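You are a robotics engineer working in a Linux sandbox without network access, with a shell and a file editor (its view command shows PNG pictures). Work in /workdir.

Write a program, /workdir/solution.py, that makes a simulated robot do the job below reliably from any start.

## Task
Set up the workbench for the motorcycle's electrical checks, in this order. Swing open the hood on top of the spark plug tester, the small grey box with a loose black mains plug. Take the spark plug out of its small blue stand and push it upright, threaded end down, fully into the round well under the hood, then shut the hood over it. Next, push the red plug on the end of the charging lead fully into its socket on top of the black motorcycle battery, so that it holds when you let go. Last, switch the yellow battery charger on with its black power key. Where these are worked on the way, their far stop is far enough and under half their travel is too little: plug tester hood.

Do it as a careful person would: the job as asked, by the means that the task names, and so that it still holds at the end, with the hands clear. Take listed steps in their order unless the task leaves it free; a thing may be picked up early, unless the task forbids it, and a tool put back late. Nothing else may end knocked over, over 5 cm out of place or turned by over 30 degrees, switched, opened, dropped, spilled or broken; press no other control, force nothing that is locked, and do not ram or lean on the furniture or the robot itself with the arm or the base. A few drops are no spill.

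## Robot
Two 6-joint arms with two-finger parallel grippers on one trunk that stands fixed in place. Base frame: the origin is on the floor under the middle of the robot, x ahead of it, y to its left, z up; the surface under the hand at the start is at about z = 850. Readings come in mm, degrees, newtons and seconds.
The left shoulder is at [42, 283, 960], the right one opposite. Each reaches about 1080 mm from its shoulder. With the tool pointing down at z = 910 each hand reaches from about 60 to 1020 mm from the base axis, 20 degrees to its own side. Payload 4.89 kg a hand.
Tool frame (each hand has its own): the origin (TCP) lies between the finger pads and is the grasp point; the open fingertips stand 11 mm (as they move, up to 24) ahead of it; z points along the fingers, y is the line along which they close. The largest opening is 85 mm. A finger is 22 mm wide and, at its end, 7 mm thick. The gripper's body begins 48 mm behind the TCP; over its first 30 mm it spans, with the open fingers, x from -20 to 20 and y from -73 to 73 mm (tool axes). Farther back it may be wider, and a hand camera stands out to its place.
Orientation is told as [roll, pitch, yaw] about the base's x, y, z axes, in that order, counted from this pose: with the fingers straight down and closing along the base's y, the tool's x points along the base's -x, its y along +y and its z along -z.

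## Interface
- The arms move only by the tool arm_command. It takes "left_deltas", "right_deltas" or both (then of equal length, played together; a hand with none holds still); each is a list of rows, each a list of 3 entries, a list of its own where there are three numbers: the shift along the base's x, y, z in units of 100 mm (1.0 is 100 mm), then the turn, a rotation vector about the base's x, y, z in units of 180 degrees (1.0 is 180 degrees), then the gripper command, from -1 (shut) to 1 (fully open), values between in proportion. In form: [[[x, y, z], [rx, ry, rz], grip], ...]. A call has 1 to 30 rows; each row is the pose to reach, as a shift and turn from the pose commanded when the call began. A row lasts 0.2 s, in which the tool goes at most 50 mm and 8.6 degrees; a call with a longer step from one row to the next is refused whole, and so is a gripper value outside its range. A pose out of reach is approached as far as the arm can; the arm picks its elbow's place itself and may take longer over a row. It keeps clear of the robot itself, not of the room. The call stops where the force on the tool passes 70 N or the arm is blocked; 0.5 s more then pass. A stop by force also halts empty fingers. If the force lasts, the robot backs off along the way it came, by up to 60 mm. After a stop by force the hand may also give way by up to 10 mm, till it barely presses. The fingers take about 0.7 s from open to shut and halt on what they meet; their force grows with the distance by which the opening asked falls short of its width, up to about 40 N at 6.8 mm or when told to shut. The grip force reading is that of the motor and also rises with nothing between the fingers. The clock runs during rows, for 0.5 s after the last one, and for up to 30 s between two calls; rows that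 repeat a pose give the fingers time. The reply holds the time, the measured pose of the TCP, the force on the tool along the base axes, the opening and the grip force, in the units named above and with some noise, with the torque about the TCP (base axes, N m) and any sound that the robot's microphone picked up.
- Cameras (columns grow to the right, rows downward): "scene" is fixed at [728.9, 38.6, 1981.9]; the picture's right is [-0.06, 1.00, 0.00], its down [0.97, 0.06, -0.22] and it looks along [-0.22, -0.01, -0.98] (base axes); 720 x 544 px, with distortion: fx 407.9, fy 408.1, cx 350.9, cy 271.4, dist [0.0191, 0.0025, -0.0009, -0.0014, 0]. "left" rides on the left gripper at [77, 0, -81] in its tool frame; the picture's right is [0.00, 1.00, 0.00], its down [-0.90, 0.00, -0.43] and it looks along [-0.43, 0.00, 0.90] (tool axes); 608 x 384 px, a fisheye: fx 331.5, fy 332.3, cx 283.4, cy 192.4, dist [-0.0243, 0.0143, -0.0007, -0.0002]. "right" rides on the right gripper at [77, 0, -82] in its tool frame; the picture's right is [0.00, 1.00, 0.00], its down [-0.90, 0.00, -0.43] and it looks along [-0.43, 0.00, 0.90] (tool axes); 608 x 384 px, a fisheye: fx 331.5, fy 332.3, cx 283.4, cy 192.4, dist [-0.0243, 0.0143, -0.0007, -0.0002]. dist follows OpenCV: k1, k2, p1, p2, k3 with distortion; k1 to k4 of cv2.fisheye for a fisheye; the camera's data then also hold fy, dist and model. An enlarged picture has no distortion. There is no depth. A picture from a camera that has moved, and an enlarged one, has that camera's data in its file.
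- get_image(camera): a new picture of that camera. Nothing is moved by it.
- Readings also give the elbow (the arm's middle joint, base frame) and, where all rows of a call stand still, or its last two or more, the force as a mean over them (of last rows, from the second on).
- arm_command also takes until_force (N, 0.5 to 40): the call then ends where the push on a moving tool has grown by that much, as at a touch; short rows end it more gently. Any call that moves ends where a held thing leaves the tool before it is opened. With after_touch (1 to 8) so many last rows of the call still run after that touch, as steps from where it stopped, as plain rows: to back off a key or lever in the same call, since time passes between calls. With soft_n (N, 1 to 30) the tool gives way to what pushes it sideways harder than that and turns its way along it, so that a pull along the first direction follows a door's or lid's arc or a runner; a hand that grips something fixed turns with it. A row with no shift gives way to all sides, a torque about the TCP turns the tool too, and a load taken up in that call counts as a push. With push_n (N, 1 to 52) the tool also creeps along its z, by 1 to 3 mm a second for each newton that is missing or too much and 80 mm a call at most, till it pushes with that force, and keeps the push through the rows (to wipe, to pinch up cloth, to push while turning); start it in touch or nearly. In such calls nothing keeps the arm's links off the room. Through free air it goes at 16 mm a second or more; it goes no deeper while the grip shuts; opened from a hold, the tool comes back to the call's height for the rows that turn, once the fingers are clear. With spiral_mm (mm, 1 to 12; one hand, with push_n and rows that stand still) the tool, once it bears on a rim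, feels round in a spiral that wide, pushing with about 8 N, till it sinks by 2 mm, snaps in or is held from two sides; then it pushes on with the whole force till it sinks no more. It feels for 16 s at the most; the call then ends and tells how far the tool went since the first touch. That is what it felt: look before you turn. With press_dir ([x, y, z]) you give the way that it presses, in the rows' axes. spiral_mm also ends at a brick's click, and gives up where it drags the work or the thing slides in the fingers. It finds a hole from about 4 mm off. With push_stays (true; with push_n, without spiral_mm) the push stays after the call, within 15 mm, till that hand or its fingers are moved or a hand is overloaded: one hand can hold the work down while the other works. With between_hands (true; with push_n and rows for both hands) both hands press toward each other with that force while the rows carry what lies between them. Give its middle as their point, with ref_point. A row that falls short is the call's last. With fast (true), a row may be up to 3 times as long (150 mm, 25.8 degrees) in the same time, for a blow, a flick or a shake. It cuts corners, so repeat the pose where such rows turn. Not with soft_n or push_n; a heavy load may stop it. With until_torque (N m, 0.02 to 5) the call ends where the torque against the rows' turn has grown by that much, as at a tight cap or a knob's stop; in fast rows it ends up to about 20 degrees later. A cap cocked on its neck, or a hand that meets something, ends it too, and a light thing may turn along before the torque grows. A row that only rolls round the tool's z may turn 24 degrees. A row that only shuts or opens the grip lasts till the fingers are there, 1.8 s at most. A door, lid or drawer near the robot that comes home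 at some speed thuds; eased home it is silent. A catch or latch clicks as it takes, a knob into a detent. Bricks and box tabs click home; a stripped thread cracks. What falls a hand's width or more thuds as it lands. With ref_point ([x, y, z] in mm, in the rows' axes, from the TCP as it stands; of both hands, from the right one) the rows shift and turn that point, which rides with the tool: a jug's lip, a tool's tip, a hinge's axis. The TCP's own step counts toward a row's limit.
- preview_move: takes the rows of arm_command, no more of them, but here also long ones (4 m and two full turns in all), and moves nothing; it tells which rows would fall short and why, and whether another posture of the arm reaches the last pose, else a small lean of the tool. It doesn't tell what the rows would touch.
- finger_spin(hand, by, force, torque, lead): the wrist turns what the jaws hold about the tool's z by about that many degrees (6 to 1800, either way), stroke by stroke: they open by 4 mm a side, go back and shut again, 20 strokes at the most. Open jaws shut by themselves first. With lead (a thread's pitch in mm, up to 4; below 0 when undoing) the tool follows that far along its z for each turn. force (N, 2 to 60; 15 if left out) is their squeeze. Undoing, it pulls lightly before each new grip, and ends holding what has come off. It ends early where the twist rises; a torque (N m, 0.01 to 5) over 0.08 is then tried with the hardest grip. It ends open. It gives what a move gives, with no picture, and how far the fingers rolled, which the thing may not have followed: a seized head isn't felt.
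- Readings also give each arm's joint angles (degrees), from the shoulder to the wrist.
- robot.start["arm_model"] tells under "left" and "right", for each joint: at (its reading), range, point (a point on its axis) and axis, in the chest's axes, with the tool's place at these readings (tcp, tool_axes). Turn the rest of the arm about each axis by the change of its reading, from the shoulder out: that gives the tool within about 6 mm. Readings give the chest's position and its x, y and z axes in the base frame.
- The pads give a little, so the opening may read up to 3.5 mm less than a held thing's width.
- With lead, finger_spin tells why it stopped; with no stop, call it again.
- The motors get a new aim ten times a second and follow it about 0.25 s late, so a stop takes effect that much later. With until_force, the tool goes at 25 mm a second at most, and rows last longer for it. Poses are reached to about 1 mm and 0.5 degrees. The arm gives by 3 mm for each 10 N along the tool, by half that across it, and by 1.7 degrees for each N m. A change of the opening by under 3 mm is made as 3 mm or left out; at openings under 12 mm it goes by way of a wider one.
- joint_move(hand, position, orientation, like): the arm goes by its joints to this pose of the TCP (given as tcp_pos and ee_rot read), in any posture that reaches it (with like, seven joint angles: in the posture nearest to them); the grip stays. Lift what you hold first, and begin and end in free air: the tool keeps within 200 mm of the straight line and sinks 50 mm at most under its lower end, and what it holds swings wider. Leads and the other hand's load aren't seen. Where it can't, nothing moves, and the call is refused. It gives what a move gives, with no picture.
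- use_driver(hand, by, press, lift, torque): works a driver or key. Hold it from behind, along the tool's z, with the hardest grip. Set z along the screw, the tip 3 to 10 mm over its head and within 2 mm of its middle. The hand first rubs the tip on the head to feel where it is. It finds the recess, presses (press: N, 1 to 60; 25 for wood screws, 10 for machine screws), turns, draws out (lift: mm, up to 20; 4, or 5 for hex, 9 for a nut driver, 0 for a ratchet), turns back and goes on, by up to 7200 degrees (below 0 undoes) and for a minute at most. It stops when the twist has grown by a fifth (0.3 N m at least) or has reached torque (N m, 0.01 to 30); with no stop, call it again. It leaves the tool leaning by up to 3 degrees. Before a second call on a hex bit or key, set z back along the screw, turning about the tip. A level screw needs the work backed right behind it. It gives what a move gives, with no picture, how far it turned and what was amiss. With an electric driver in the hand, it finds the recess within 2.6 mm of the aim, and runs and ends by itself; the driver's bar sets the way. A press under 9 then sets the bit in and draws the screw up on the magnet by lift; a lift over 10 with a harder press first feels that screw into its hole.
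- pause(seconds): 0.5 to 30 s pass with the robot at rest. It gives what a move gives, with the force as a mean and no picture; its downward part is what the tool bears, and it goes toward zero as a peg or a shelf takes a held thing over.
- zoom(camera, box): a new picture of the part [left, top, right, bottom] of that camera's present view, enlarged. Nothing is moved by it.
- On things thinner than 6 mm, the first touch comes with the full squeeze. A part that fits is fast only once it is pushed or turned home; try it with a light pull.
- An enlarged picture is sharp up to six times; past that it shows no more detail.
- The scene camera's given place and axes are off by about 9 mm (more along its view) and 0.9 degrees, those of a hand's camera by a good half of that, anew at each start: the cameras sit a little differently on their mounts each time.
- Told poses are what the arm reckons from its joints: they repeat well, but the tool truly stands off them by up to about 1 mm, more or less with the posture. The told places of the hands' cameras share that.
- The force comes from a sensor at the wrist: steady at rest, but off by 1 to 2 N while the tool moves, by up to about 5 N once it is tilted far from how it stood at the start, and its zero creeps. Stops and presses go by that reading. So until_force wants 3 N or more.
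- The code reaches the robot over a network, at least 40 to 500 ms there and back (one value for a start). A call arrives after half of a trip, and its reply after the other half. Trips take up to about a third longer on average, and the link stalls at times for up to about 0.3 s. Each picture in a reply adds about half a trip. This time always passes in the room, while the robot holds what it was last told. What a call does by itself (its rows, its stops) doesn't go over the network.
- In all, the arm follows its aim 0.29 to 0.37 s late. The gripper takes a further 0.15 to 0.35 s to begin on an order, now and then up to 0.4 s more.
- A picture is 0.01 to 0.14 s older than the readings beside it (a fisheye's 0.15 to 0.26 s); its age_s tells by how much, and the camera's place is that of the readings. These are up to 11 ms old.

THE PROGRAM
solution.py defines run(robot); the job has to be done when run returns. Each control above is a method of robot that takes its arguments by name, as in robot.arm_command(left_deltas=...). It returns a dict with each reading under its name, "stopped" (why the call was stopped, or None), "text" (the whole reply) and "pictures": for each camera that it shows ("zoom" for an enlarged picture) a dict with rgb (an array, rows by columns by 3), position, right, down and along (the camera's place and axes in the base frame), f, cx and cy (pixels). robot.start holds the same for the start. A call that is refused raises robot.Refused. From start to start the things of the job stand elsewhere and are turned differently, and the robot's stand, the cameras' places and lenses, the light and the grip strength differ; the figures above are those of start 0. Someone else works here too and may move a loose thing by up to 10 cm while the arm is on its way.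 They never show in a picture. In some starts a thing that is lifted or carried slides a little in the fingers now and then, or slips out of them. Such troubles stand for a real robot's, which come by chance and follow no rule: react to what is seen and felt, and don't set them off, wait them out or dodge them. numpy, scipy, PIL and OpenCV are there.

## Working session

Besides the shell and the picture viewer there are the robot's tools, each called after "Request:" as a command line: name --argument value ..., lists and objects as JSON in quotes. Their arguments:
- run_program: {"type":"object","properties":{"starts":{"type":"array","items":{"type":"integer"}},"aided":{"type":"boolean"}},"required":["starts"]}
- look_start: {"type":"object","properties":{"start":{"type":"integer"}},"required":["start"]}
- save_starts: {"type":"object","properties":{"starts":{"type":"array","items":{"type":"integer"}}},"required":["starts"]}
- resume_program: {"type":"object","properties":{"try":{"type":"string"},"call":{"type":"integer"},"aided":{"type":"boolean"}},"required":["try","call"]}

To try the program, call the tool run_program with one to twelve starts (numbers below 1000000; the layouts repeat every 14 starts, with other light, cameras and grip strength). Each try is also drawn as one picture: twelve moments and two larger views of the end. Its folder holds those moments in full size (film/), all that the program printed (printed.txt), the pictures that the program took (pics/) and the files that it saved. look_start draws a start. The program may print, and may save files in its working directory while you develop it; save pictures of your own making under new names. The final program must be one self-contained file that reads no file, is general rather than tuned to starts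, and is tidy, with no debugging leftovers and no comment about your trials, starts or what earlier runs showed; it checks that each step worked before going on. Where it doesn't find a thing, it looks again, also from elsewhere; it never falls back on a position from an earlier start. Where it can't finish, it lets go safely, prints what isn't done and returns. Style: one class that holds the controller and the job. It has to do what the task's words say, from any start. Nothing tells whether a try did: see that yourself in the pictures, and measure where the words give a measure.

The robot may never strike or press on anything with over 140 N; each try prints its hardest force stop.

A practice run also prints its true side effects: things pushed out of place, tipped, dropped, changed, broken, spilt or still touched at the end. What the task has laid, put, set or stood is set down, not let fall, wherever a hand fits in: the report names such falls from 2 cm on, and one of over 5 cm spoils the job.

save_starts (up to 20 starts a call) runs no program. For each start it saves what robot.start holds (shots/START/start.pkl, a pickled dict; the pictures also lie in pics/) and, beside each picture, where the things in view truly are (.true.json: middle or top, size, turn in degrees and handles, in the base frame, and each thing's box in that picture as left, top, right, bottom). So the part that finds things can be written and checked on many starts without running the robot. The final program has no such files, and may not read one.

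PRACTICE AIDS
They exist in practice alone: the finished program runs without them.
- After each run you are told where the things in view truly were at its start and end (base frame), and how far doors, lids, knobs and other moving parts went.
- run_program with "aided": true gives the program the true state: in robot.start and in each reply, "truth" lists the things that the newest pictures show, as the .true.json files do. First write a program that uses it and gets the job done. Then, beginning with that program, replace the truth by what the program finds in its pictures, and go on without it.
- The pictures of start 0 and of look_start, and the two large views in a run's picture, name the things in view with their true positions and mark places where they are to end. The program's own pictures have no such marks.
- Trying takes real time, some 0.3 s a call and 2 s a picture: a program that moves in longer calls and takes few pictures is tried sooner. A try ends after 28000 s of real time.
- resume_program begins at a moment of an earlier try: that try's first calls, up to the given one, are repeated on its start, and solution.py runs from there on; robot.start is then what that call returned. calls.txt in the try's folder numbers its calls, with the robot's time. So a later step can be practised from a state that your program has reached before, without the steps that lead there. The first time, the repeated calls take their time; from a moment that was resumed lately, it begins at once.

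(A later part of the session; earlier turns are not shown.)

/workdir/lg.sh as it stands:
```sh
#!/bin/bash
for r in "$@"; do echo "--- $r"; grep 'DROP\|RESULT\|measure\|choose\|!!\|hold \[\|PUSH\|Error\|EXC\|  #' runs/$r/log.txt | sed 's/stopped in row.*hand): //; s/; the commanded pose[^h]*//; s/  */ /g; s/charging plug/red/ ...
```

Request:
run_program --starts '[2007,2004,1,8,11,6]' --aided true

```text
start 2007: the program ran to its end; ended at 693 s after 499 calls; force stops 0; side effects: none; picture: runs/038_start2007/film.png
truly, at the start (base frame, mm): plug tester hood middle [385.0, -50.0, 973.0], turned to -0.0 degrees (shut 0.0, open 80.0); spark plug middle [420.0, 193.0, 896.0], turned -90.0 degrees; plug tester well top [400.0, -50.0, 910.0], turned -90.0 degrees; motorcycle battery middle [657.0, 165.0, 921.0], turned 88.0 degrees; charger power key middle [935.0, 108.0, 924.0], slid to -0.0 (shut 0.0, open 2.0); plug test key middle [310.0, -99.0, 911.0], slid to -0.0 (shut 0.0, open 2.0); spark plug tester middle [364.0, -50.0, 889.0], turned -90.0 degrees; spark plug tester cord middle [391.0, -159.0, 868.0]; spark plug tester plug middle [440.0, -200.0, 871.0], turned -90.0 degrees; spark plug stand middle [420.0, 170.0, 861.0], turned -90.0 degrees; sponge middle [530.0, -205.0, 866.0]; copper paste tin middle [525.0, 260.0, 863.0], turned -90.0 degrees
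truly, at the end (base frame, mm): plug tester hood middle [489.0, -50.0, 975.0], turned to 80.0 degrees (shut 0.0, open 80.0); spark plug middle [399.0, -50.0, 951.0], turned -90.0 degrees; plug tester well top [400.0, -50.0, 910.0], turned -90.0 degrees; motorcycle battery middle [657.0, 165.0, 921.0], turned 88.0 degrees; charger power key middle [935.0, 108.0, 924.0], slid to -0.0 (shut 0.0, open 2.0); spark plug tester middle [364.0, -50.0, 889.0], turned -90.0 degrees; plug test key middle [310.0, -99.0, 911.0], slid to -0.0 (shut 0.0, open 2.0); spark plug tester cord middle [391.0, -159.0, 868.0]; spark plug tester plug middle [440.0, -200.0, 871.0], turned -90.0 degrees; sponge middle [530.0, -205.0, 866.0]; wire brush middle [625.0, -110.0, 870.0], turned -90.0 degrees; spark plug stand middle [420.0, 170.0, 861.0], turned -90.0 degrees; spanner middle [580.0, 120.0, 854.0], turned -90.0 degrees; charging plug middle [658.0, 165.0, 993.0], turned -87.0 degrees; front sprocket middle [700.0, -70.0, 854.0], turned -90.0 degrees; float bowl middle [700.0, -178.0, 867.0], turned -80.0 degrees
truly, parts that move: plug tester hood turns from 0 (shut) to 80 (open) degrees: -0 at the start, -0 to 80 on the way, 80 at the end; charger power key slides from 0 (shut) to 2 (open) mm: -0 at the start, -0 to -0 on the way, -0 at the end; plug test key slides from 0 (shut) to 2 (open) mm: -0 at the start, -0 to -0 on the way, -0 at the end; bronze bush slides from 0 (shut) to 26 (open) mm: 0 at the start, 0 to 0 on the way, 0 at the end; press ram slides from 0 (shut) to 36 (open) mm: 0 at the start, 0 to 0 on the way, 0 at the end; press lever turns from 0 (shut) to 114 (open) degrees: 0 at the start, 0 to 0 on the way, 0 at the end; bath timer dial turns from 0 (shut)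 to 90 (open) degrees: 0 at the start, 0 to 0 on the way, 0 at the end; bath start key slides from 0 (shut) to 2 (open) mm: -0 at the start, -0 to -0 on the way, -0 at the end
Could not plug: the charging plug does not sit fully in the battery
Could not plug: the charging plug does not sit fully in the battery

start 2004: the program ran to its end; ended at 2771 s after 2009 calls; force stops 0; side effects: none; picture: runs/038_start2004/film.png
truly, at the start (base frame, mm): plug tester hood middle [385.0, -100.0, 973.0], turned to -0.0 degrees (shut 0.0, open 80.0); spark plug middle [420.0, 143.0, 896.0], turned -90.0 degrees; motorcycle battery middle [690.0, 87.0, 921.0], turned -179.0 degrees; charger power key middle [935.0, 58.0, 924.0], slid to -0.0 (shut 0.0, open 2.0); plug test key middle [310.0, -149.0, 911.0], slid to -0.0 (shut 0.0, open 2.0); spark plug tester middle [364.0, -100.0, 889.0], turned -90.0 degrees; spark plug tester cord middle [391.0, -209.0, 868.0]; spark plug tester plug middle [440.0, -250.0, 871.0], turned -90.0 degrees
truly, at the end (base frame, mm): plug tester hood middle [489.0, -100.0, 975.0], turned to 80.0 degrees (shut 0.0, open 80.0); spark plug middle [458.0, -91.0, 929.0], turned -82.0 degrees; plug tester well top [400.0, -100.0, 910.0], turned -90.0 degrees; motorcycle battery middle [689.0, 86.0, 921.0], turned -179.0 degrees; charger power key middle [935.0, 58.0, 924.0], slid to -0.0 (shut 0.0, open 2.0); charging plug middle [688.0, 86.0, 993.0], turned -80.0 degrees; high tension contact middle [510.0, -100.0, 963.0], slid to -0.0 (shut 0.0, open 5.0); spanner middle [580.0, 70.0, 854.0], turned -90.0 degrees; copper paste tin middle [525.0, 210.0, 863.0], turned -90.0 degrees; spark plug stand middle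 [420.0, 120.0, 861.0], turned -90.0 degrees; radiator cap middle [635.0, 280.0, 856.0], turned -90.0 degrees; spark plug tester middle [364.0, -100.0, 889.0], turned -90.0 degrees; bronze bush middle [720.0, 300.0, 890.0], slid to 0.0 (shut 0.0, open 26.0); charging lead middle [824.0, 135.0, 898.0]; suspension rocker middle [720.0, 300.0, 864.0], turned -90.0 degrees; front sprocket middle [700.0, -120.0, 854.0], turned -90.0 degrees
truly, parts that move: plug tester hood turns from 0 (shut) to 80 (open) degrees: -0 at the start, -0 to 80 on the way, 80 at the end; charger power key slides from 0 (shut) to 2 (open) mm: -0 at the start, -0 to -0 on the way, -0 at the end; plug test key slides from 0 (shut) to 2 (open) mm: -0 at the start, -0 to -0 on the way, -0 at the end; press ram slides from 0 (shut) to 36 (open) mm: 0 at the start, 0 to 0 on the way, 0 at the end; bronze bush slides from 0 (shut) to 26 (open) mm: 0 at the start, 0 to 0 on the way, 0 at the end; bath start key slides from 0 (shut) to 2 (open) mm: -0 at the start, -0 to -0 on the way, -0 at the end; bath timer dial turns from 0 (shut) to 90 (open) degrees: 0 at the start, 0 to 0 on the way, 0 at the end; charger voltage slider slides from 0 (shut) to 24 (open) mm: 24 at the start, 24 to 24 on the way, 24 at the end
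Could not plug: the charging plug does not sit fully in the battery
Could not plug: the fingers stand at 18 mm instead of 11
Could not plug: the spark plug does not sit fully in the tester
Could not plug: the spark plug is nowhere to be seen
Could not plug: the spark plug is nowhere to be seen
Could not plug: the spark plug is nowhere to be seen
solution.py:612: UserWarning: Gimbal lock detected. Setting third angle to zero since it is not possible to uniquely determine all angles.
  found, quality = self.examine(camera, name, tumbled(guess, parts), FREE, 10)
Could not plug: the spark plug is nowhere to be seen
Could not plug: the spark plug is nowhere to be seen
Could not plug: the spark plug is nowhere to be seen
Could not plug: the spark plug is nowhere to be seen

start 1: the program ran to its end; ended at 668 s after 456 calls; force stops 0; side effects: none; picture: runs/038_start1/film.png
truly, at the start (base frame, mm): plug tester hood middle [385.0, -50.0, 973.0], turned to -0.0 degrees (shut 0.0, open 80.0); spark plug middle [420.0, 193.0, 896.0], turned -90.0 degrees; plug tester well top [400.0, -50.0, 910.0], turned -90.0 degrees; motorcycle battery middle [684.0, 176.0, 921.0], turned 89.0 degrees; charger power key middle [935.0, 108.0, 924.0], slid to -0.0 (shut 0.0, open 2.0); plug test key middle [310.0, -99.0, 911.0], slid to -0.0 (shut 0.0, open 2.0); spark plug tester plug middle [440.0, -200.0, 871.0], turned -90.0 degrees; spark plug tester middle [364.0, -50.0, 889.0], turned -90.0 degrees; spark plug tester cord middle [391.0, -159.0, 868.0]; sponge middle [530.0, -205.0, 866.0]; wire brush middle [625.0, -110.0, 870.0], turned -90.0 degrees; float bowl middle [700.0, -178.0, 867.0], turned -80.0 degrees; front sprocket middle [700.0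, -70.0, 854.0], turned -90.0 degrees; spark plug stand middle [420.0, 170.0, 861.0], turned -90.0 degrees; copper paste tin middle [525.0, 260.0, 863.0], turned -90.0 degrees; spanner middle [580.0, 120.0, 854.0], turned -90.0 degrees
truly, at the end (base frame, mm): plug tester hood middle [489.0, -50.0, 975.0], turned to 80.0 degrees (shut 0.0, open 80.0); spark plug middle [401.0, -49.0, 951.0], turned -85.0 degrees; plug tester well top [400.0, -50.0, 910.0], turned -90.0 degrees; motorcycle battery middle [685.0, 178.0, 921.0], turned 89.0 degrees; charger power key middle [935.0, 108.0, 924.0], slid to -0.0 (shut 0.0, open 2.0); high tension contact middle [510.0, -50.0, 963.0], slid to -0.0 (shut 0.0, open 5.0); spark plug tester middle [364.0, -50.0, 889.0], turned -90.0 degrees; plug test key middle [310.0, -99.0, 911.0], slid to -0.0 (shut 0.0, open 2.0); spark plug tester cord middle [391.0, -159.0, 868.0]; spark plug tester plug middle [440.0, -200.0, 871.0], turned -90.0 degrees; sponge middle [530.0, -205.0, 866.0]; spark plug stand middle [420.0, 170.0, 861.0], turned -90.0 degrees; wire brush middle [625.0, -110.0, 870.0], turned -90.0 degrees; spanner middle [580.0, 120.0, 854.0], turned -90.0 degrees; front sprocket middle [700.0, -70.0, 854.0], turned -90.0 degrees; charging plug middle [685.0, 178.0, 994.0], turned -91.0 degrees
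truly, parts that move: plug tester hood turns from 0 (shut) to 80 (open) degrees: -0 at the start, -0 to 80 on the way, 80 at the end; charger power key slides from 0 (shut) to 2 (open) mm: -0 at the start, -0 to -0 on the way, -0 at the end; plug test key slides from 0 (shut) to 2 (open) mm: -0 at the start, -0 to -0 on the way, -0 at the end; bronze bush slides from 0 (shut) to 26 (open) mm: 0 at the start, 0 to 0 on the way, 0 at the end; press ram slides from 0 (shut) to 36 (open) mm: 0 at the start, 0 to 0 on the way, 0 at the end; press lever turns from 0 (shut) to 114 (open) degrees: 0 at the start, 0 to 0 on the way, 0 at the end; bath timer dial turns from 0 (shut) to 90 (open) degrees: 0 at the start, 0 to 0 on the way, 0 at the end; bath start key slides from 0 (shut) to 2 (open) mm: -0 at the start, -0 to -0 on the way, -0 at the end
Could not plug: the charging plug does not sit fully in the battery

start 8: the program ran to its end; ended at 696 s after 447 calls; force stops 0; side effects: none; picture: runs/038_start8/film.png
truly, at the start (base frame, mm): plug tester hood middle [385.0, 0.0, 973.0], turned to -0.0 degrees (shut 0.0, open 80.0); spark plug middle [420.0, 242.0, 896.0], turned -90.0 degrees; plug tester well top [400.0, 0.0, 910.0], turned -90.0 degrees; motorcycle battery middle [681.0, 233.0, 921.0], turned -103.0 degrees; charger power key middle [935.0, 158.0, 924.0], slid to -0.0 (shut 0.0, open 2.0); plug test key middle [310.0, -49.0, 911.0], slid to -0.0 (shut 0.0, open 2.0); spark plug tester middle [364.0, 0.0, 889.0], turned -90.0 degrees; spark plug tester plug middle [440.0, -150.0, 871.0], turned -90.0 degrees; spark plug tester cord middle [391.0, -109.0, 868.0]; copper paste tin middle [525.0, 310.0, 863.0],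 turned -90.0 degrees; sponge middle [530.0, -155.0, 866.0]; spark plug stand middle [420.0, 220.0, 861.0], turned -90.0 degrees
truly, at the end (base frame, mm): plug tester hood middle [489.0, -1.0, 975.0], turned to 80.0 degrees (shut 0.0, open 80.0); spark plug middle [400.0, 0.0, 951.0], turned -91.0 degrees; plug tester well top [400.0, -1.0, 910.0], turned -90.0 degrees; motorcycle battery middle [680.0, 235.0, 921.0], turned -103.0 degrees; charger power key middle [935.0, 158.0, 924.0], slid to -0.0 (shut 0.0, open 2.0); high tension contact middle [510.0, -1.0, 963.0], slid to -0.0 (shut 0.0, open 5.0); spark plug tester middle [364.0, 0.0, 889.0], turned -90.0 degrees; plug test key middle [310.0, -49.0, 911.0], slid to -0.0 (shut 0.0, open 2.0); spark plug tester cord middle [391.0, -109.0, 868.0]; spark plug tester plug middle [440.0, -150.0, 871.0], turned -90.0 degrees; sponge middle [530.0, -155.0, 866.0]; wire brush middle [625.0, -60.0, 870.0], turned -90.0 degrees; spark plug stand middle [420.0, 220.0, 861.0], turned -90.0 degrees; spanner middle [580.0, 170.0, 854.0], turned -90.0 degrees; charging plug middle [681.0, 235.0, 993.0], turned -92.0 degrees; front sprocket middle [700.0, -20.0, 854.0], turned -90.0 degrees
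truly, parts that move: plug tester hood turns from 0 (shut) to 80 (open) degrees: -0 at the start, -0 to 80 on the way, 80 at the end; charger power key slides from 0 (shut) to 2 (open) mm: -0 at the start, -0 to -0 on the way, -0 at the end; plug test key slides from 0 (shut) to 2 (open) mm: -0 at the start, -0 to -0 on the way, -0 at the end; bronze bush slides from 0 (shut) to 26 (open) mm: 0 at the start, 0 to 0 on the way, 0 at the end; press ram slides from 0 (shut) to 36 (open) mm: 0 at the start, 0 to 0 on the way, 0 at the end; press lever turns from 0 (shut) to 114 (open) degrees: 0 at the start, 0 to 0 on the way, 0 at the end; bath timer dial turns from 0 (shut) to 90 (open) degrees: 0 at the start, 0 to 0 on the way, 0 at the end; bath start key slides from 0 (shut) to 2 (open) mm: -0 at the start, -0 to -0 on the way, -0 at the end
Could not plug: the charging plug does not sit fully in the battery

start 11: the program ran to its end; ended at 597 s after 406 calls; force stops 0; side effects: none; picture: runs/038_start11/film.png
truly, at the start (base frame, mm): plug tester hood middle [385.0, -50.0, 973.0], turned to -0.0 degrees (shut 0.0, open 80.0); spark plug middle [420.0, 192.0, 896.0], turned -90.0 degrees; motorcycle battery middle [685.0, 150.0, 921.0], turned -178.0 degrees; charger power key middle [935.0, 108.0, 924.0], slid to -0.0 (shut 0.0, open 2.0); plug test key middle [310.0, -99.0, 911.0], slid to -0.0 (shut 0.0, open 2.0); spark plug tester plug middle [440.0, -200.0, 871.0], turned -90.0 degrees; spark plug tester middle [364.0, -50.0, 889.0], turned -90.0 degrees; spark plug tester cord middle [391.0, -159.0, 868.0]; sponge middle [530.0, -205.0, 866.0]; wire brush middle [625.0, -110.0, 870.0], turned -90.0 degrees; spark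 plug stand middle [420.0, 170.0, 861.0], turned -90.0 degrees; copper paste tin middle [525.0, 260.0, 863.0], turned -90.0 degrees; float bowl middle [700.0, -178.0, 867.0], turned -80.0 degrees; front sprocket middle [700.0, -70.0, 854.0], turned -90.0 degrees; spanner middle [580.0, 120.0, 854.0], turned -90.0 degrees
truly, at the end (base frame, mm): plug tester hood middle [489.0, -50.0, 975.0], turned to 80.0 degrees (shut 0.0, open 80.0); spark plug middle [399.0, -51.0, 951.0], turned -76.0 degrees; plug tester well top [400.0, -50.0, 910.0], turned -90.0 degrees; motorcycle battery middle [685.0, 150.0, 921.0], turned -178.0 degrees; charger power key middle [935.0, 108.0, 924.0], slid to -0.0 (shut 0.0, open 2.0); high tension contact middle [510.0, -50.0, 963.0], slid to -0.0 (shut 0.0, open 5.0); spark plug tester middle [364.0, -50.0, 889.0], turned -90.0 degrees; plug test key middle [310.0, -99.0, 911.0], slid to -0.0 (shut 0.0, open 2.0); spark plug tester cord middle [391.0, -159.0, 868.0]; spark plug tester plug middle [440.0, -200.0, 871.0], turned -90.0 degrees; sponge middle [530.0, -205.0, 866.0]; spark plug stand middle [420.0, 170.0, 861.0], turned -90.0 degrees; wire brush middle [625.0, -110.0, 870.0], turned -90.0 degrees; spanner middle [580.0, 120.0, 854.0], turned -90.0 degrees; charging plug middle [684.0, 150.0, 994.0], turned -85.0 degrees; front sprocket middle [700.0, -70.0, 854.0], turned -90.0 degrees
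truly, parts that move: plug tester hood turns from 0 (shut) to 80 (open) degrees: -0 at the start, -0 to 80 on the way, 80 at the end; charger power key slides from 0 (shut) to 2 (open) mm: -0 at the start, -0 to -0 on the way, -0 at the end; plug test key slides from 0 (shut) to 2 (open) mm: -0 at the start, -0 to -0 on the way, -0 at the end; bronze bush slides from 0 (shut) to 26 (open) mm: 0 at the start, 0 to 0 on the way, 0 at the end; press ram slides from 0 (shut) to 36 (open) mm: 0 at the start, 0 to 0 on the way, 0 at the end; press lever turns from 0 (shut) to 114 (open) degrees: 0 at the start, 0 to 0 on the way, 0 at the end; bath timer dial turns from 0 (shut) to 90 (open) degrees: 0 at the start, 0 to 0 on the way, 0 at the end; bath start key slides from 0 (shut) to 2 (open) mm: -0 at the start, -0 to -0 on the way, -0 at the end

start 6: the program ran to its end; ended at 776 s after 504 calls; force stops 0; side effects: none; picture: runs/038_start6/film.png
truly, at the start (base frame, mm): plug tester hood middle [385.0, -50.0, 973.0], turned to -0.0 degrees (shut 0.0, open 80.0); spark plug middle [420.0, 193.0, 896.0], turned -90.0 degrees; plug tester well top [400.0, -50.0, 910.0], turned -90.0 degrees; motorcycle battery middle [697.0, 158.0, 921.0], turned -91.0 degrees; charger power key middle [935.0, 108.0, 924.0], slid to -0.0 (shut 0.0, open 2.0); plug test key middle [310.0, -99.0, 911.0], slid to -0.0 (shut 0.0, open 2.0); copper paste tin middle [525.0, 260.0, 863.0], turned -90.0 degrees; spark plug tester middle [364.0, -50.0, 889.0], turned -90.0 degrees; spark plug tester plug middle [440.0, -200.0, 871.0], turned -90.0 degrees; spark plug tester cord middle [391.0, -159.0, 868.0]; radiator cap middle [635.0, 330.0, 856.0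], turned -90.0 degrees; bronze bush middle [720.0, 350.0, 890.0], slid to 0.0 (shut 0.0, open 26.0); spark plug stand middle [420.0, 170.0, 861.0], turned -90.0 degrees
truly, at the end (base frame, mm): plug tester hood middle [489.0, -50.0, 975.0], turned to 80.0 degrees (shut 0.0, open 80.0); spark plug middle [399.0, -50.0, 951.0], turned -86.0 degrees; plug tester well top [400.0, -50.0, 910.0], turned -90.0 degrees; motorcycle battery middle [695.0, 158.0, 921.0], turned -91.0 degrees; charger power key middle [935.0, 108.0, 924.0], slid to -0.0 (shut 0.0, open 2.0); high tension contact middle [510.0, -50.0, 963.0], slid to -0.0 (shut 0.0, open 5.0); spark plug tester middle [364.0, -50.0, 889.0], turned -90.0 degrees; plug test key middle [310.0, -99.0, 911.0], slid to -0.0 (shut 0.0, open 2.0); spark plug tester cord middle [391.0, -159.0, 868.0]; spark plug tester plug middle [440.0, -200.0, 871.0], turned -90.0 degrees; sponge middle [530.0, -205.0, 866.0]; spark plug stand middle [420.0, 170.0, 861.0], turned -90.0 degrees; wire brush middle [625.0, -110.0, 870.0], turned -90.0 degrees; spanner middle [580.0, 120.0, 854.0], turned -90.0 degrees; front sprocket middle [700.0, -70.0, 854.0], turned -90.0 degrees; charging plug middle [695.0, 158.0, 993.0], turned -85.0 degrees
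truly, parts that move: plug tester hood turns from 0 (shut) to 80 (open) degrees: -0 at the start, -0 to 80 on the way, 80 at the end; charger power key slides from 0 (shut) to 2 (open) mm: -0 at the start, -0 to -0 on the way, -0 at the end; plug test key slides from 0 (shut) to 2 (open) mm: -0 at the start, -0 to -0 on the way, -0 at the end; bronze bush slides from 0 (shut) to 26 (open) mm: 0 at the start, 0 to 0 on the way, 0 at the end; press ram slides from 0 (shut) to 36 (open) mm: 0 at the start, 0 to 0 on the way, 0 at the end; press lever turns from 0 (shut) to 114 (open) degrees: 0 at the start, 0 to 0 on the way, 0 at the end; bath timer dial turns from 0 (shut) to 90 (open) degrees: 0 at the start, 0 to 0 on the way, 0 at the end; bath start key slides from 0 (shut) to 2 (open) mm: -0 at the start, -0 to -0 on the way, -0 at the end
Could not plug: the charging plug does not sit fully in the battery
Could not plug: the charging plug does not sit fully in the battery
```

```bash
cd /workdir; cp main.py solution.py; for s in 2007 1 8 11 6 2004; do echo "--- $s"; grep 'PIVOT\|RESULT\|TRUTH\|hold lean\|!!' runs/038_start$s/log.txt | sed 's/ before err.*tilt/ tilt/; s/\[ *[-0-9.]* *[-0-9.]* *[-0-9.]* *\] tilt/tilt/; s/charging plug/red/; s/Could not plug: //; s/  */ /g' | tr '\n' ';' | sed 's/PIVOT/\nPIVOT/g'; echo; done; sed -n '/PIVOT spark/,/nowhere/p' runs/038_start2004/log.txt | cut -c1-180 | head -90
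```

```text
--- 2007

PIVOT red -27.3 ; hold lean 1 -> 30 tilt 29; hold lean 30 -> 30 tilt 1; TRUTH True [657.0, 165.0, 994.0] 2;!! the red does not sit fully in the battery; hold lean 0 -> -0 tilt 0; TRUTH True [658.0, 165.0, 993.0] 1;RESULT True [658.0, 165.0, 993.0] 1;
PIVOT red -12.1 blind; TRUTH False [659.0, 165.0, 995.0] 14;!! the red does not sit fully in the battery; hold lean 30 -> 30 tilt 3; TRUTH True [658.0, 165.0, 993.0] 0;RESULT True [658.0, 165.0, 993.0] 0;
PIVOT red -32.4 ; hold lean -0 -> 30 tilt 33; hold lean 30 -> 30 tilt 3; TRUTH True [658.0, 165.0, 993.0] 3;RESULT True [658.0, 165.0, 993.0] 3;
PIVOT spark plug -19.0 ; hold lean 15 -> 35 tilt 18; hold lean 35 -> 35 tilt 1; TRUTH True [399.0, -51.0, 951.0] 1;RESULT True [400.0, -51.0, 951.0] 0;
PIVOT spark plug 8.8 ; hold lean 15 -> 5 tilt 9; hold lean 5 -> 5 tilt 1; TRUTH True [399.0, -50.0, 951.0] 1;RESULT True [399.0, -50.0, 951.0] 0;
--- 1

PIVOT red -31.5 ; hold lean 0 -> 26 tilt 31; hold lean 26 -> 31 tilt 6; TRUTH True [684.0, 176.0, 994.0] 1;RESULT True [684.0, 176.0, 994.0] 2;
PIVOT red -24.8 blind; TRUTH False [688.0, 176.0, 997.0] 25;!! the red does not sit fully in the battery; hold lean 30 -> 25 tilt 1; TRUTH True [684.0, 177.0, 993.0] 2;RESULT True [684.0, 177.0, 993.0] 2;
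PIVOT red -36.8 ; hold lean -0 -> 35 tilt 37; hold lean 35 -> 35 tilt 4; TRUTH True [684.0, 178.0, 994.0] 3;RESULT True [685.0, 178.0, 994.0] 3;
PIVOT spark plug -9.2 ; hold lean 15 -> 25 tilt 9; hold lean 25 -> 25 tilt 1; TRUTH True [400.0, -50.0, 951.0] 1;RESULT True [400.0, -50.0, 951.0] 0;
PIVOT spark plug 10.1 ; hold lean 15 -> 5 tilt 10; hold lean 5 -> 5 tilt 0; TRUTH True [401.0, -49.0, 952.0] 0;RESULT True [401.0, -49.0, 951.0] 0;
--- 8

PIVOT red -32.6 ; hold lean 0 -> 31 tilt 32; hold lean 31 -> 31 tilt 3; TRUTH True [682.0, 233.0, 994.0] 2;RESULT True [682.0, 233.0, 994.0] 2;
PIVOT red -19.3 blind; TRUTH False [684.0, 232.0, 996.0] 19;!! the red does not sit fully in the battery; hold lean 30 -> 30 tilt 1; TRUTH True [681.0, 235.0, 993.0] 0;RESULT True [681.0, 235.0, 993.0] 0;
PIVOT red -35.8 ; hold lean -0 -> 35 tilt 36; hold lean 35 -> 35 tilt 3; TRUTH True [680.0, 235.0, 993.0] 2;RESULT True [681.0, 235.0, 993.0] 2;
PIVOT spark plug -10.5 ; hold lean 15 -> 25 tilt 10; hold lean 25 -> 25 tilt 1; TRUTH True [400.0, 0.0, 952.0] 0;RESULT True [399.0, 0.0, 951.0] 0;
PIVOT spark plug 13.5 ; hold lean 15 -> -0 tilt 14; hold lean -0 -> 0 tilt 2; TRUTH True [401.0, 0.0, 951.0] 1;RESULT True [400.0, 0.0, 951.0] 0;
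--- 11

PIVOT red -37.2 ; hold lean 0 -> 35 tilt 37; hold lean 35 -> 40 tilt 3; TRUTH True [685.0, 150.0, 993.0] 1;RESULT True [685.0, 151.0, 993.0] 1;
PIVOT red -14.4 blind; TRUTH True [685.0, 150.0, 993.0] 1;RESULT True [685.0, 150.0, 993.0] 1;
PIVOT red -25.6 ; hold lean 0 -> 30 tilt 25; hold lean 30 -> 30 tilt 5; TRUTH True [684.0, 150.0, 994.0] 7;RESULT True [684.0, 150.0, 994.0] 7;
PIVOT spark plug -14.5 ; hold lean 15 -> 30 tilt 14; hold lean 30 -> 30 tilt 1; TRUTH True [399.0, -51.0, 952.0] 1;RESULT True [400.0, -51.0, 951.0] 0;
PIVOT spark plug 5.2 ; hold lean 15 -> 10 tilt 5; TRUTH True [399.0, -51.0, 952.0] 0;RESULT True [399.0, -51.0, 951.0] 0;
--- 6

PIVOT red -35.4 ; hold lean 0 -> 31 tilt 37; hold lean 31 -> 36 tilt 7; TRUTH False [697.0, 158.0, 995.0] 1;!! the red does not sit fully in the battery; hold lean 0 -> 0 tilt 2; TRUTH True [696.0, 156.0, 993.0] 1;RESULT True [696.0, 156.0, 993.0] 1;
PIVOT red -22.6 blind; TRUTH False [699.0, 156.0, 996.0] 22;!! the red does not sit fully in the battery; hold lean 30 -> 30 tilt 1; TRUTH True [694.0, 158.0, 993.0] 1;RESULT True [695.0, 158.0, 993.0] 1;
PIVOT red -28.3 ; hold lean -0 -> 30 tilt 29; hold lean 30 -> 25 tilt 1; TRUTH True [695.0, 158.0, 993.0] 3;RESULT True [695.0, 158.0, 993.0] 2;
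PIVOT spark plug -14.2 ; hold lean 15 -> 30 tilt 14; hold lean 30 -> 30 tilt 1; TRUTH True [400.0, -50.0, 952.0] 0;RESULT True [400.0, -50.0, 951.0] 0;
PIVOT spark plug 11.4 ; hold lean 15 -> 5 tilt 11; hold lean 5 -> 5 tilt 1; TRUTH True [399.0, -50.0, 951.0] 0;RESULT True [399.0, -50.0, 951.0] 0;
--- 2004

PIVOT red -26.9 ; hold lean -0 -> 30 tilt 28; hold lean 30 -> 25 tilt 2; TRUTH True [690.0, 87.0, 994.0] 3;RESULT True [690.0, 87.0, 994.0] 3;
PIVOT red -24.0 blind; TRUTH False [692.0, 86.0, 996.0] 22;!! the red does not sit fully in the battery; hold lean 30 -> 35 tilt 2; TRUTH True [689.0, 86.0, 993.0] 1;RESULT True [689.0, 86.0, 993.0] 1;
PIVOT red -25.9 ; hold lean -0 -> 25 tilt 26; hold lean 25 -> 25 tilt 2; TRUTH True [688.0, 86.0, 993.0] 1;RESULT True [688.0, 86.0, 993.0] 1;
PIVOT spark plug -14.4 ;!! the fingers stand at 18 mm instead of 11; hold lean 15 -> 15 tilt 1; TRUTH True [401.0, -100.0, 951.0] 0;RESULT True [400.0, -100.0, 951.0] 0;
PIVOT spark plug 9.2 ; hold lean 15 -> 15 tilt 9; TRUTH True [410.0, -94.0, 952.0] 32;!! the spark plug does not sit fully in the tester;!! the spark plug is nowhere to be seen;!! the spark plug is nowhere to be seen;!! the spark plug is nowhere to be seen;!! the spark plug is nowhere to be seen;!! the spark plug is nowhere to be seen;!! the spark plug is nowhere to be seen;!! the spark plug is nowhere to be seen;RESULT False [458.0, -91.0, 929.0] 85;
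PIVOT spark plug -14.4 
== #327 plug
  v83 #333 check r tester q0.98  [ 400.5 -100.3  850. ] [-0.1  0.   0. ] err [ 0.5 -0.3]
 v82 spot r tester 3.8s True
  v84 #335 check r spark plug q0.04 NO [ 400.5 -100.4  908.6] [-90.6   0.2   0.2] err [ -19.6 -243.5   53.6] tilt 0
  v86 #343 check l stand q0.95  [421.3 120.1 850. ] [179.7   0.    0. ] err [1.3 0.1]
 v85 spot l stand 3.7s True
  v87 #345 check l spark plug q0.85  [421.5 142.8 855. ] [179.2   0.1  -0.1] err [ 1.5 -0.3 -0. ] tilt 0
  v89 #351 measure spark plug q0.73 [421.4 142.6 855.1] [-153.3    0.     0. ] tilt 0 err [ 1.4 -0.4  0.1] tilt 0 -90.0
  choose left [412.9 143.1 916.1] [ -3.3 -29.4   0. ] clear 17.8
  v90 #358 check l spark plug q0.72  [422.  143.  855.1] [-153.4    0.    -0.1] err [ 2.  -0.   0.1] tilt 0
!! Could not plug: the fingers stand at 18 mm instead of 11
  v92 #371 check r tester q0.98  [ 400.6 -100.1  850. ] [-0.1  0.   0. ] err [ 0.6 -0.1]
 v91 spot r tester 4.4s True
  v93 #373 check r spark plug q0.04 NO [ 400.6 -100.1  908.6] [-120.7    0.3    0. ] err [ -19.5 -243.3   53.6] tilt 0
  v95 #381 check l stand q0.95  [421.5 120.2 850. ] [179.7   0.    0. ] err [1.5 0.2]
 v94 spot l stand 3.9s True
  v96 #383 check l spark plug q0.82  [421.7 143.1 855. ] [179.7   0.1  -0.1] err [ 1.7  0.  -0. ] tilt 0
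  v98 #389 measure spark plug q0.70 [421.4 143.2 855.9] [174.6   0.    0. ] tilt 0 err [1.4 0.2 0.9] tilt 0 -90.0
  choose left [416.5 143.7 918.4] [ -5.4 -15.    0. ] clear 20.4
  v99 #396 check l spark plug q0.71  [421.1 143.2 855.9] [174.6   0.1  -0.1] err [0.9 0.1 0.9] tilt 0
  choose left [ 395.6  -99.9 1003.8] [ -0.1 -15.    0.2] clear 10.8
  v100 #405 check l spark plug q0.57  [365.8 -59.6 951.7] [-179.7    0.1    0.1] err [0.7 0.4 0.7] tilt 1
     hold lean 15 -> 15 [-0.2 -0.1 -0.1] before err [0.5 0.3 0.8] tilt 1
  v101 #407 check l tester q0.93  [ 401.2 -100.   850.1] [-0.4  0.   0. ] err [1.2 0. ]
  v102 #410 check l tester q0.95  [401.3 -99.9 850.9] [-0.3  0.   0. ] err [1.3 0.1]
   #412 l [ 396.3 -100.6  972.7] [  0.6 -15.   -0.2] F [-0.8  0.5  1.1] w 11.9  stopped in row 19 (left hand): touch; the commanded pose now lies on t
  v103 #414 check l tester q0.96  [ 400.9 -100.2  850.6] [-0.3  0.   0. ] err [ 0.9 -0.2]
   #415 l [ 396.6 -100.9  972.6] [  0.5 -15.   -0.1] F [-1.5  2.3 13.5] w 11.9 PUSH 
   TRUTH True [401.0, -100.0, 951.0] 0
  v104 #426 check l tester q0.89  [ 401.5 -100.2  851.1] [-0.3  0.   0. ] err [ 1.5 -0.2]
  v105 #428 check l spark plug q0.77  [ 401.5 -100.2  910.2] [59.8 -0.2 -0.1] err [ 1.3 -0.3  0.2] tilt 0
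RESULT True [400.0, -100.0, 951.0] 0
PIVOT spark plug 9.2 
== #428 plug
  v107 #436 check r tester q0.90  [ 400.5 -100.5  850. ] [-0.1  0.   0. ] err [ 0.5 -0.5]
 v106 spot r tester 4.4s True
  v108 #438 check r spark plug q0.88  [ 400.6 -100.5  910.9] [-0.3  0.1  0.1] err [ 0.7 -0.6  0.9] tilt 0
  v110 #444 measure spark plug q0.80 [ 400.8 -100.4  911. ] [146.8   0.    0. ] tilt 0 err [ 0.8 -0.4  1. ] tilt 0 -84.0
  choose right [ 398.2 -100.2  973.9] [-3.2 -5.8 -0. ] clear 6.8
  v111 #450 check r spark plug q0.71  [ 400.6 -100.3  911. ] [147.    0.   -0.1] err [ 0.6 -0.3  1. ] tilt 0
  choose right [ 395.2 -100.3 1004.3] [ -0.1 -15.   -0.1] clear 10.8
  v112 #460 check r spark plug q0.45 NO [ 374.5 -140.8  951.5] [148.4   8.5  -4.9] err [ 1.5 -0.7 -1.1] tilt 9
     hold lean 15 -> 15 [-0.  0.  0.] before err [-0.7 -0.8  0.1] tilt 9
  v113 #462 check r tester q0.98  [ 400.8 -100.3  850.2] [-0.1  0.   0. ] err [ 0.8 -0.3]
  v114 #465 check r tester q0.94  [ 400.9 -100.1  850.6] [-0.1  0.   0. ] err [ 0.9 -0.1]
   #467 r [ 395.4 -100.3  991.5] [ -0.1 -15.   -0.2] F [ 0.1 -0.2  0.6] w 11.9  stopped in row 10 (right hand): touch; the commanded pose now lies on 
  v115 #469 check r tester q0.94  [ 400.5 -100.1  850.3] [-0.1  0.   0. ] err [ 0.5 -0.1]
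   #470 r [396.1 -96.8 991.2] [ -0.3 -15.   -0.2] F [-4.2 -2.8  8.9] w 11.6 PUSH 
  v116 #475 check r tester q0.95  [ 400.6 -100.2  850.5] [-0.2  0.   0. ] err [ 0.6 -0.2]
   #476 r [402.3 -94.5 972.4] [  0.5 -18.    0.1] F [ 0.  -0.9  0.8] w 11.6 PUSH stopped in row 12 (right hand): it sank and bears again, or is held fr
   TRUTH True [410.0, -94.0, 952.0] 32
  v117 #485 check r tester q0.95  [ 400.9 -100.4  850.9] [-0.2  0.   0. ] err [ 0.9 -0.4]
  v118 #487 check r spark plug q0.22 NO [ 400.9 -100.2  913.2] [-0.   0.3 -1.1] err [-56.9  -8.4  25.2] tilt 85
!! Could not plug: the spark plug does not sit fully in the tester
  v120 #493 check r tester q0.96  [ 400.5 -100.3  850. ] [-0.2  0.   0. ] err [ 0.5 -0.3]
 v119 spot r tester 5.4s True
  v121 #495 check r spark plug q0.19 NO [ 400.5 -100.1  910.4] [150.1   0.5   1. ] err [-57.5  -8.3  22.4] tilt 85
  v123 #503 check l stand q1.00  [421.3 120.3 850. ] [179.7   0.    0. ] err [1.3 0.3]
 v122 spot l stand 5.4s True
  v124 #505 check l spark plug q0.17 NO [417.2 138.4 855. ] [179.5  -0.    0. ] err [-40.8 229.4 -33. ] tilt 85
  v126 #513 check r spark plug q0.59  [419.9 -94.5 923.2] [15.6 83.9  9.7] err [ 2.5  0.6 -1.6] tilt 85
  v127 #515 check r spark plug q0.57  [442.4 -62.4 882.4] [-93.3  74.4  -0.2] err [-17.8 -10.8 -35.6] tilt 85
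  v128 #517 check r spark plug q0.32 NO [454.  -84.1 841.9] [ 95.5  77.1 173.1] err [  4.7 -32.1 -96.2] tilt 85
  v129 #519 check r spark plug q0.39 NO [471.7 -87.4 841.1] [-161.    53.2    3.8] err [-18.2  -4.6 -63.4] tilt 85
  v130 #521 check r spark plug q0.33 NO [ 379.9 -195.5  819.5] [-3.3 40.2 -3.8] err [ -51.6 -103.3  -78.3] tilt 85
  v131 #523 check r spark plug q0.38 NO [440.3 -70.4 888.1] [ 105.8   72.4 -175.3] err [-10.3 -17.8 -53.2] tilt 85
  v132 #525 check r spark plug q0.34 NO [507.7 -85.7 898.2] [173.2  49.1  -9.4] err [18.5  2.3 -4.3] tilt 85
 v125 spot r spark plug 33.2s True
  v134 #531 check r spark plug q0.58  [416.9 -95.1 933. ] [-2.  87.6 -8.6] err [-0.4  0.6  5.7] tilt 85
  v135 #533 check r spark plug q0.49  [580.1  -8.1 851.6] [-126.8   80.4  149.3] err [126.2 123.3 -83.3] tilt 85
  v136 #535 check r spark plug q0.55  [416.8 -95.  934. ] [-26.3  87.7 -32.8] err [-0.5  0.6  6.4] tilt 85
  v137 #537 check r spark plug q0.43 NO [ 444.3 -119.8  862.7] [ -78.4   87.8 -167.9] err [-13.3  12.2 -67.8] tilt 85
  v138 #539 check r spark plug q0.32 NO [ 460.3 -128.   795. ] [-76.6  68.7  17.3] err [  -1.1  -75.3 -119.8] tilt 85
  v139 #541 check r spark plug q0.59  [441.2 -65.8 876. ] [-61.4  88.2  28.6] err [-16.7 -15.8 -51.9] tilt 85
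 v133 spot r spark plug 27.6s True
  v141 #547 check r spark plug q0.58  [417.1 -95.4 929.5] [31.8 85.9 25.6] err [-0.2 -0.   3.1] tilt 85
  v142 #549 check r spark plug q0.67  [441.9 -65.7 886.8] [-89.3  78.    6.2] err [-20.1 -14.6 -33.7] tilt 85
 v140 spot r spark plug 12.5s True
  v144 #555 measure spark plug q0.32 [404.4 -90.5 864.7] [-146.   -32.3  -29.9] tilt 43 err [-26.4  -5.8 -34.3] tilt 85 -82.0
  v146 #561 check s spark plug q0.41 NO [ 795.4 -229.3  908.3] [88.9 32.6  2.8] err [ 339.8 -116.3   13.8] tilt 85
  v147 #563 check s spark plug q0.36 NO [435.3 160.1 876.6] [-78.6  56.2  -0.2] err [-15.8 217.8 -29.5] tilt 85
  v148 #565 check s spark plug q0.42 NO [401.3 -98.  908.7] [106.3  78.8 102.7] err [-15.9  -4.3 -22.1] tilt 85
  v149 #567 check s spark plug q0.36 NO [721.5 244.3 854.8] [ 1.1 -5.3  1.7] err [259.8 334.  -33.4] tilt 85
  v150 #569 check s spark plug q0.40 NO [433.4 141.8 864.8] [-84.6   0.8   1.8] err [-25.8 232.1 -23.2] tilt 85
  v151 #571 check s spark plug q0.33 NO [ 806.1 -166.8  911.5] [83.8 30.4 -2.7] err [348.5 -55.   17.8] tilt 85
  v152 #573 check s spark plug q0.32 NO [ 324.4 -224.7  855.9] [42.9 48.4 -8.1] err [-115.3 -108.8  -46.2] tilt 85
  v153 #575 check s spark plug q0.41 NO [ 797.3 -232.2  913.8] [-173.4    0.1    2.6] err [ 339.  -139.4   25.8] tilt 85
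  v154 #577 check s spark plug q0.40 NO [427.2  94.9 867.5] [-141.3   -5.    -0.2] err [-27.9 188.  -20.6] tilt 85
  v155 #579 check s spark plug q0.23 NO [ 408.  -116.7  921.2] [96.9 28.8  5.4] err [-48.5  -5.7  28. ] tilt 85
```

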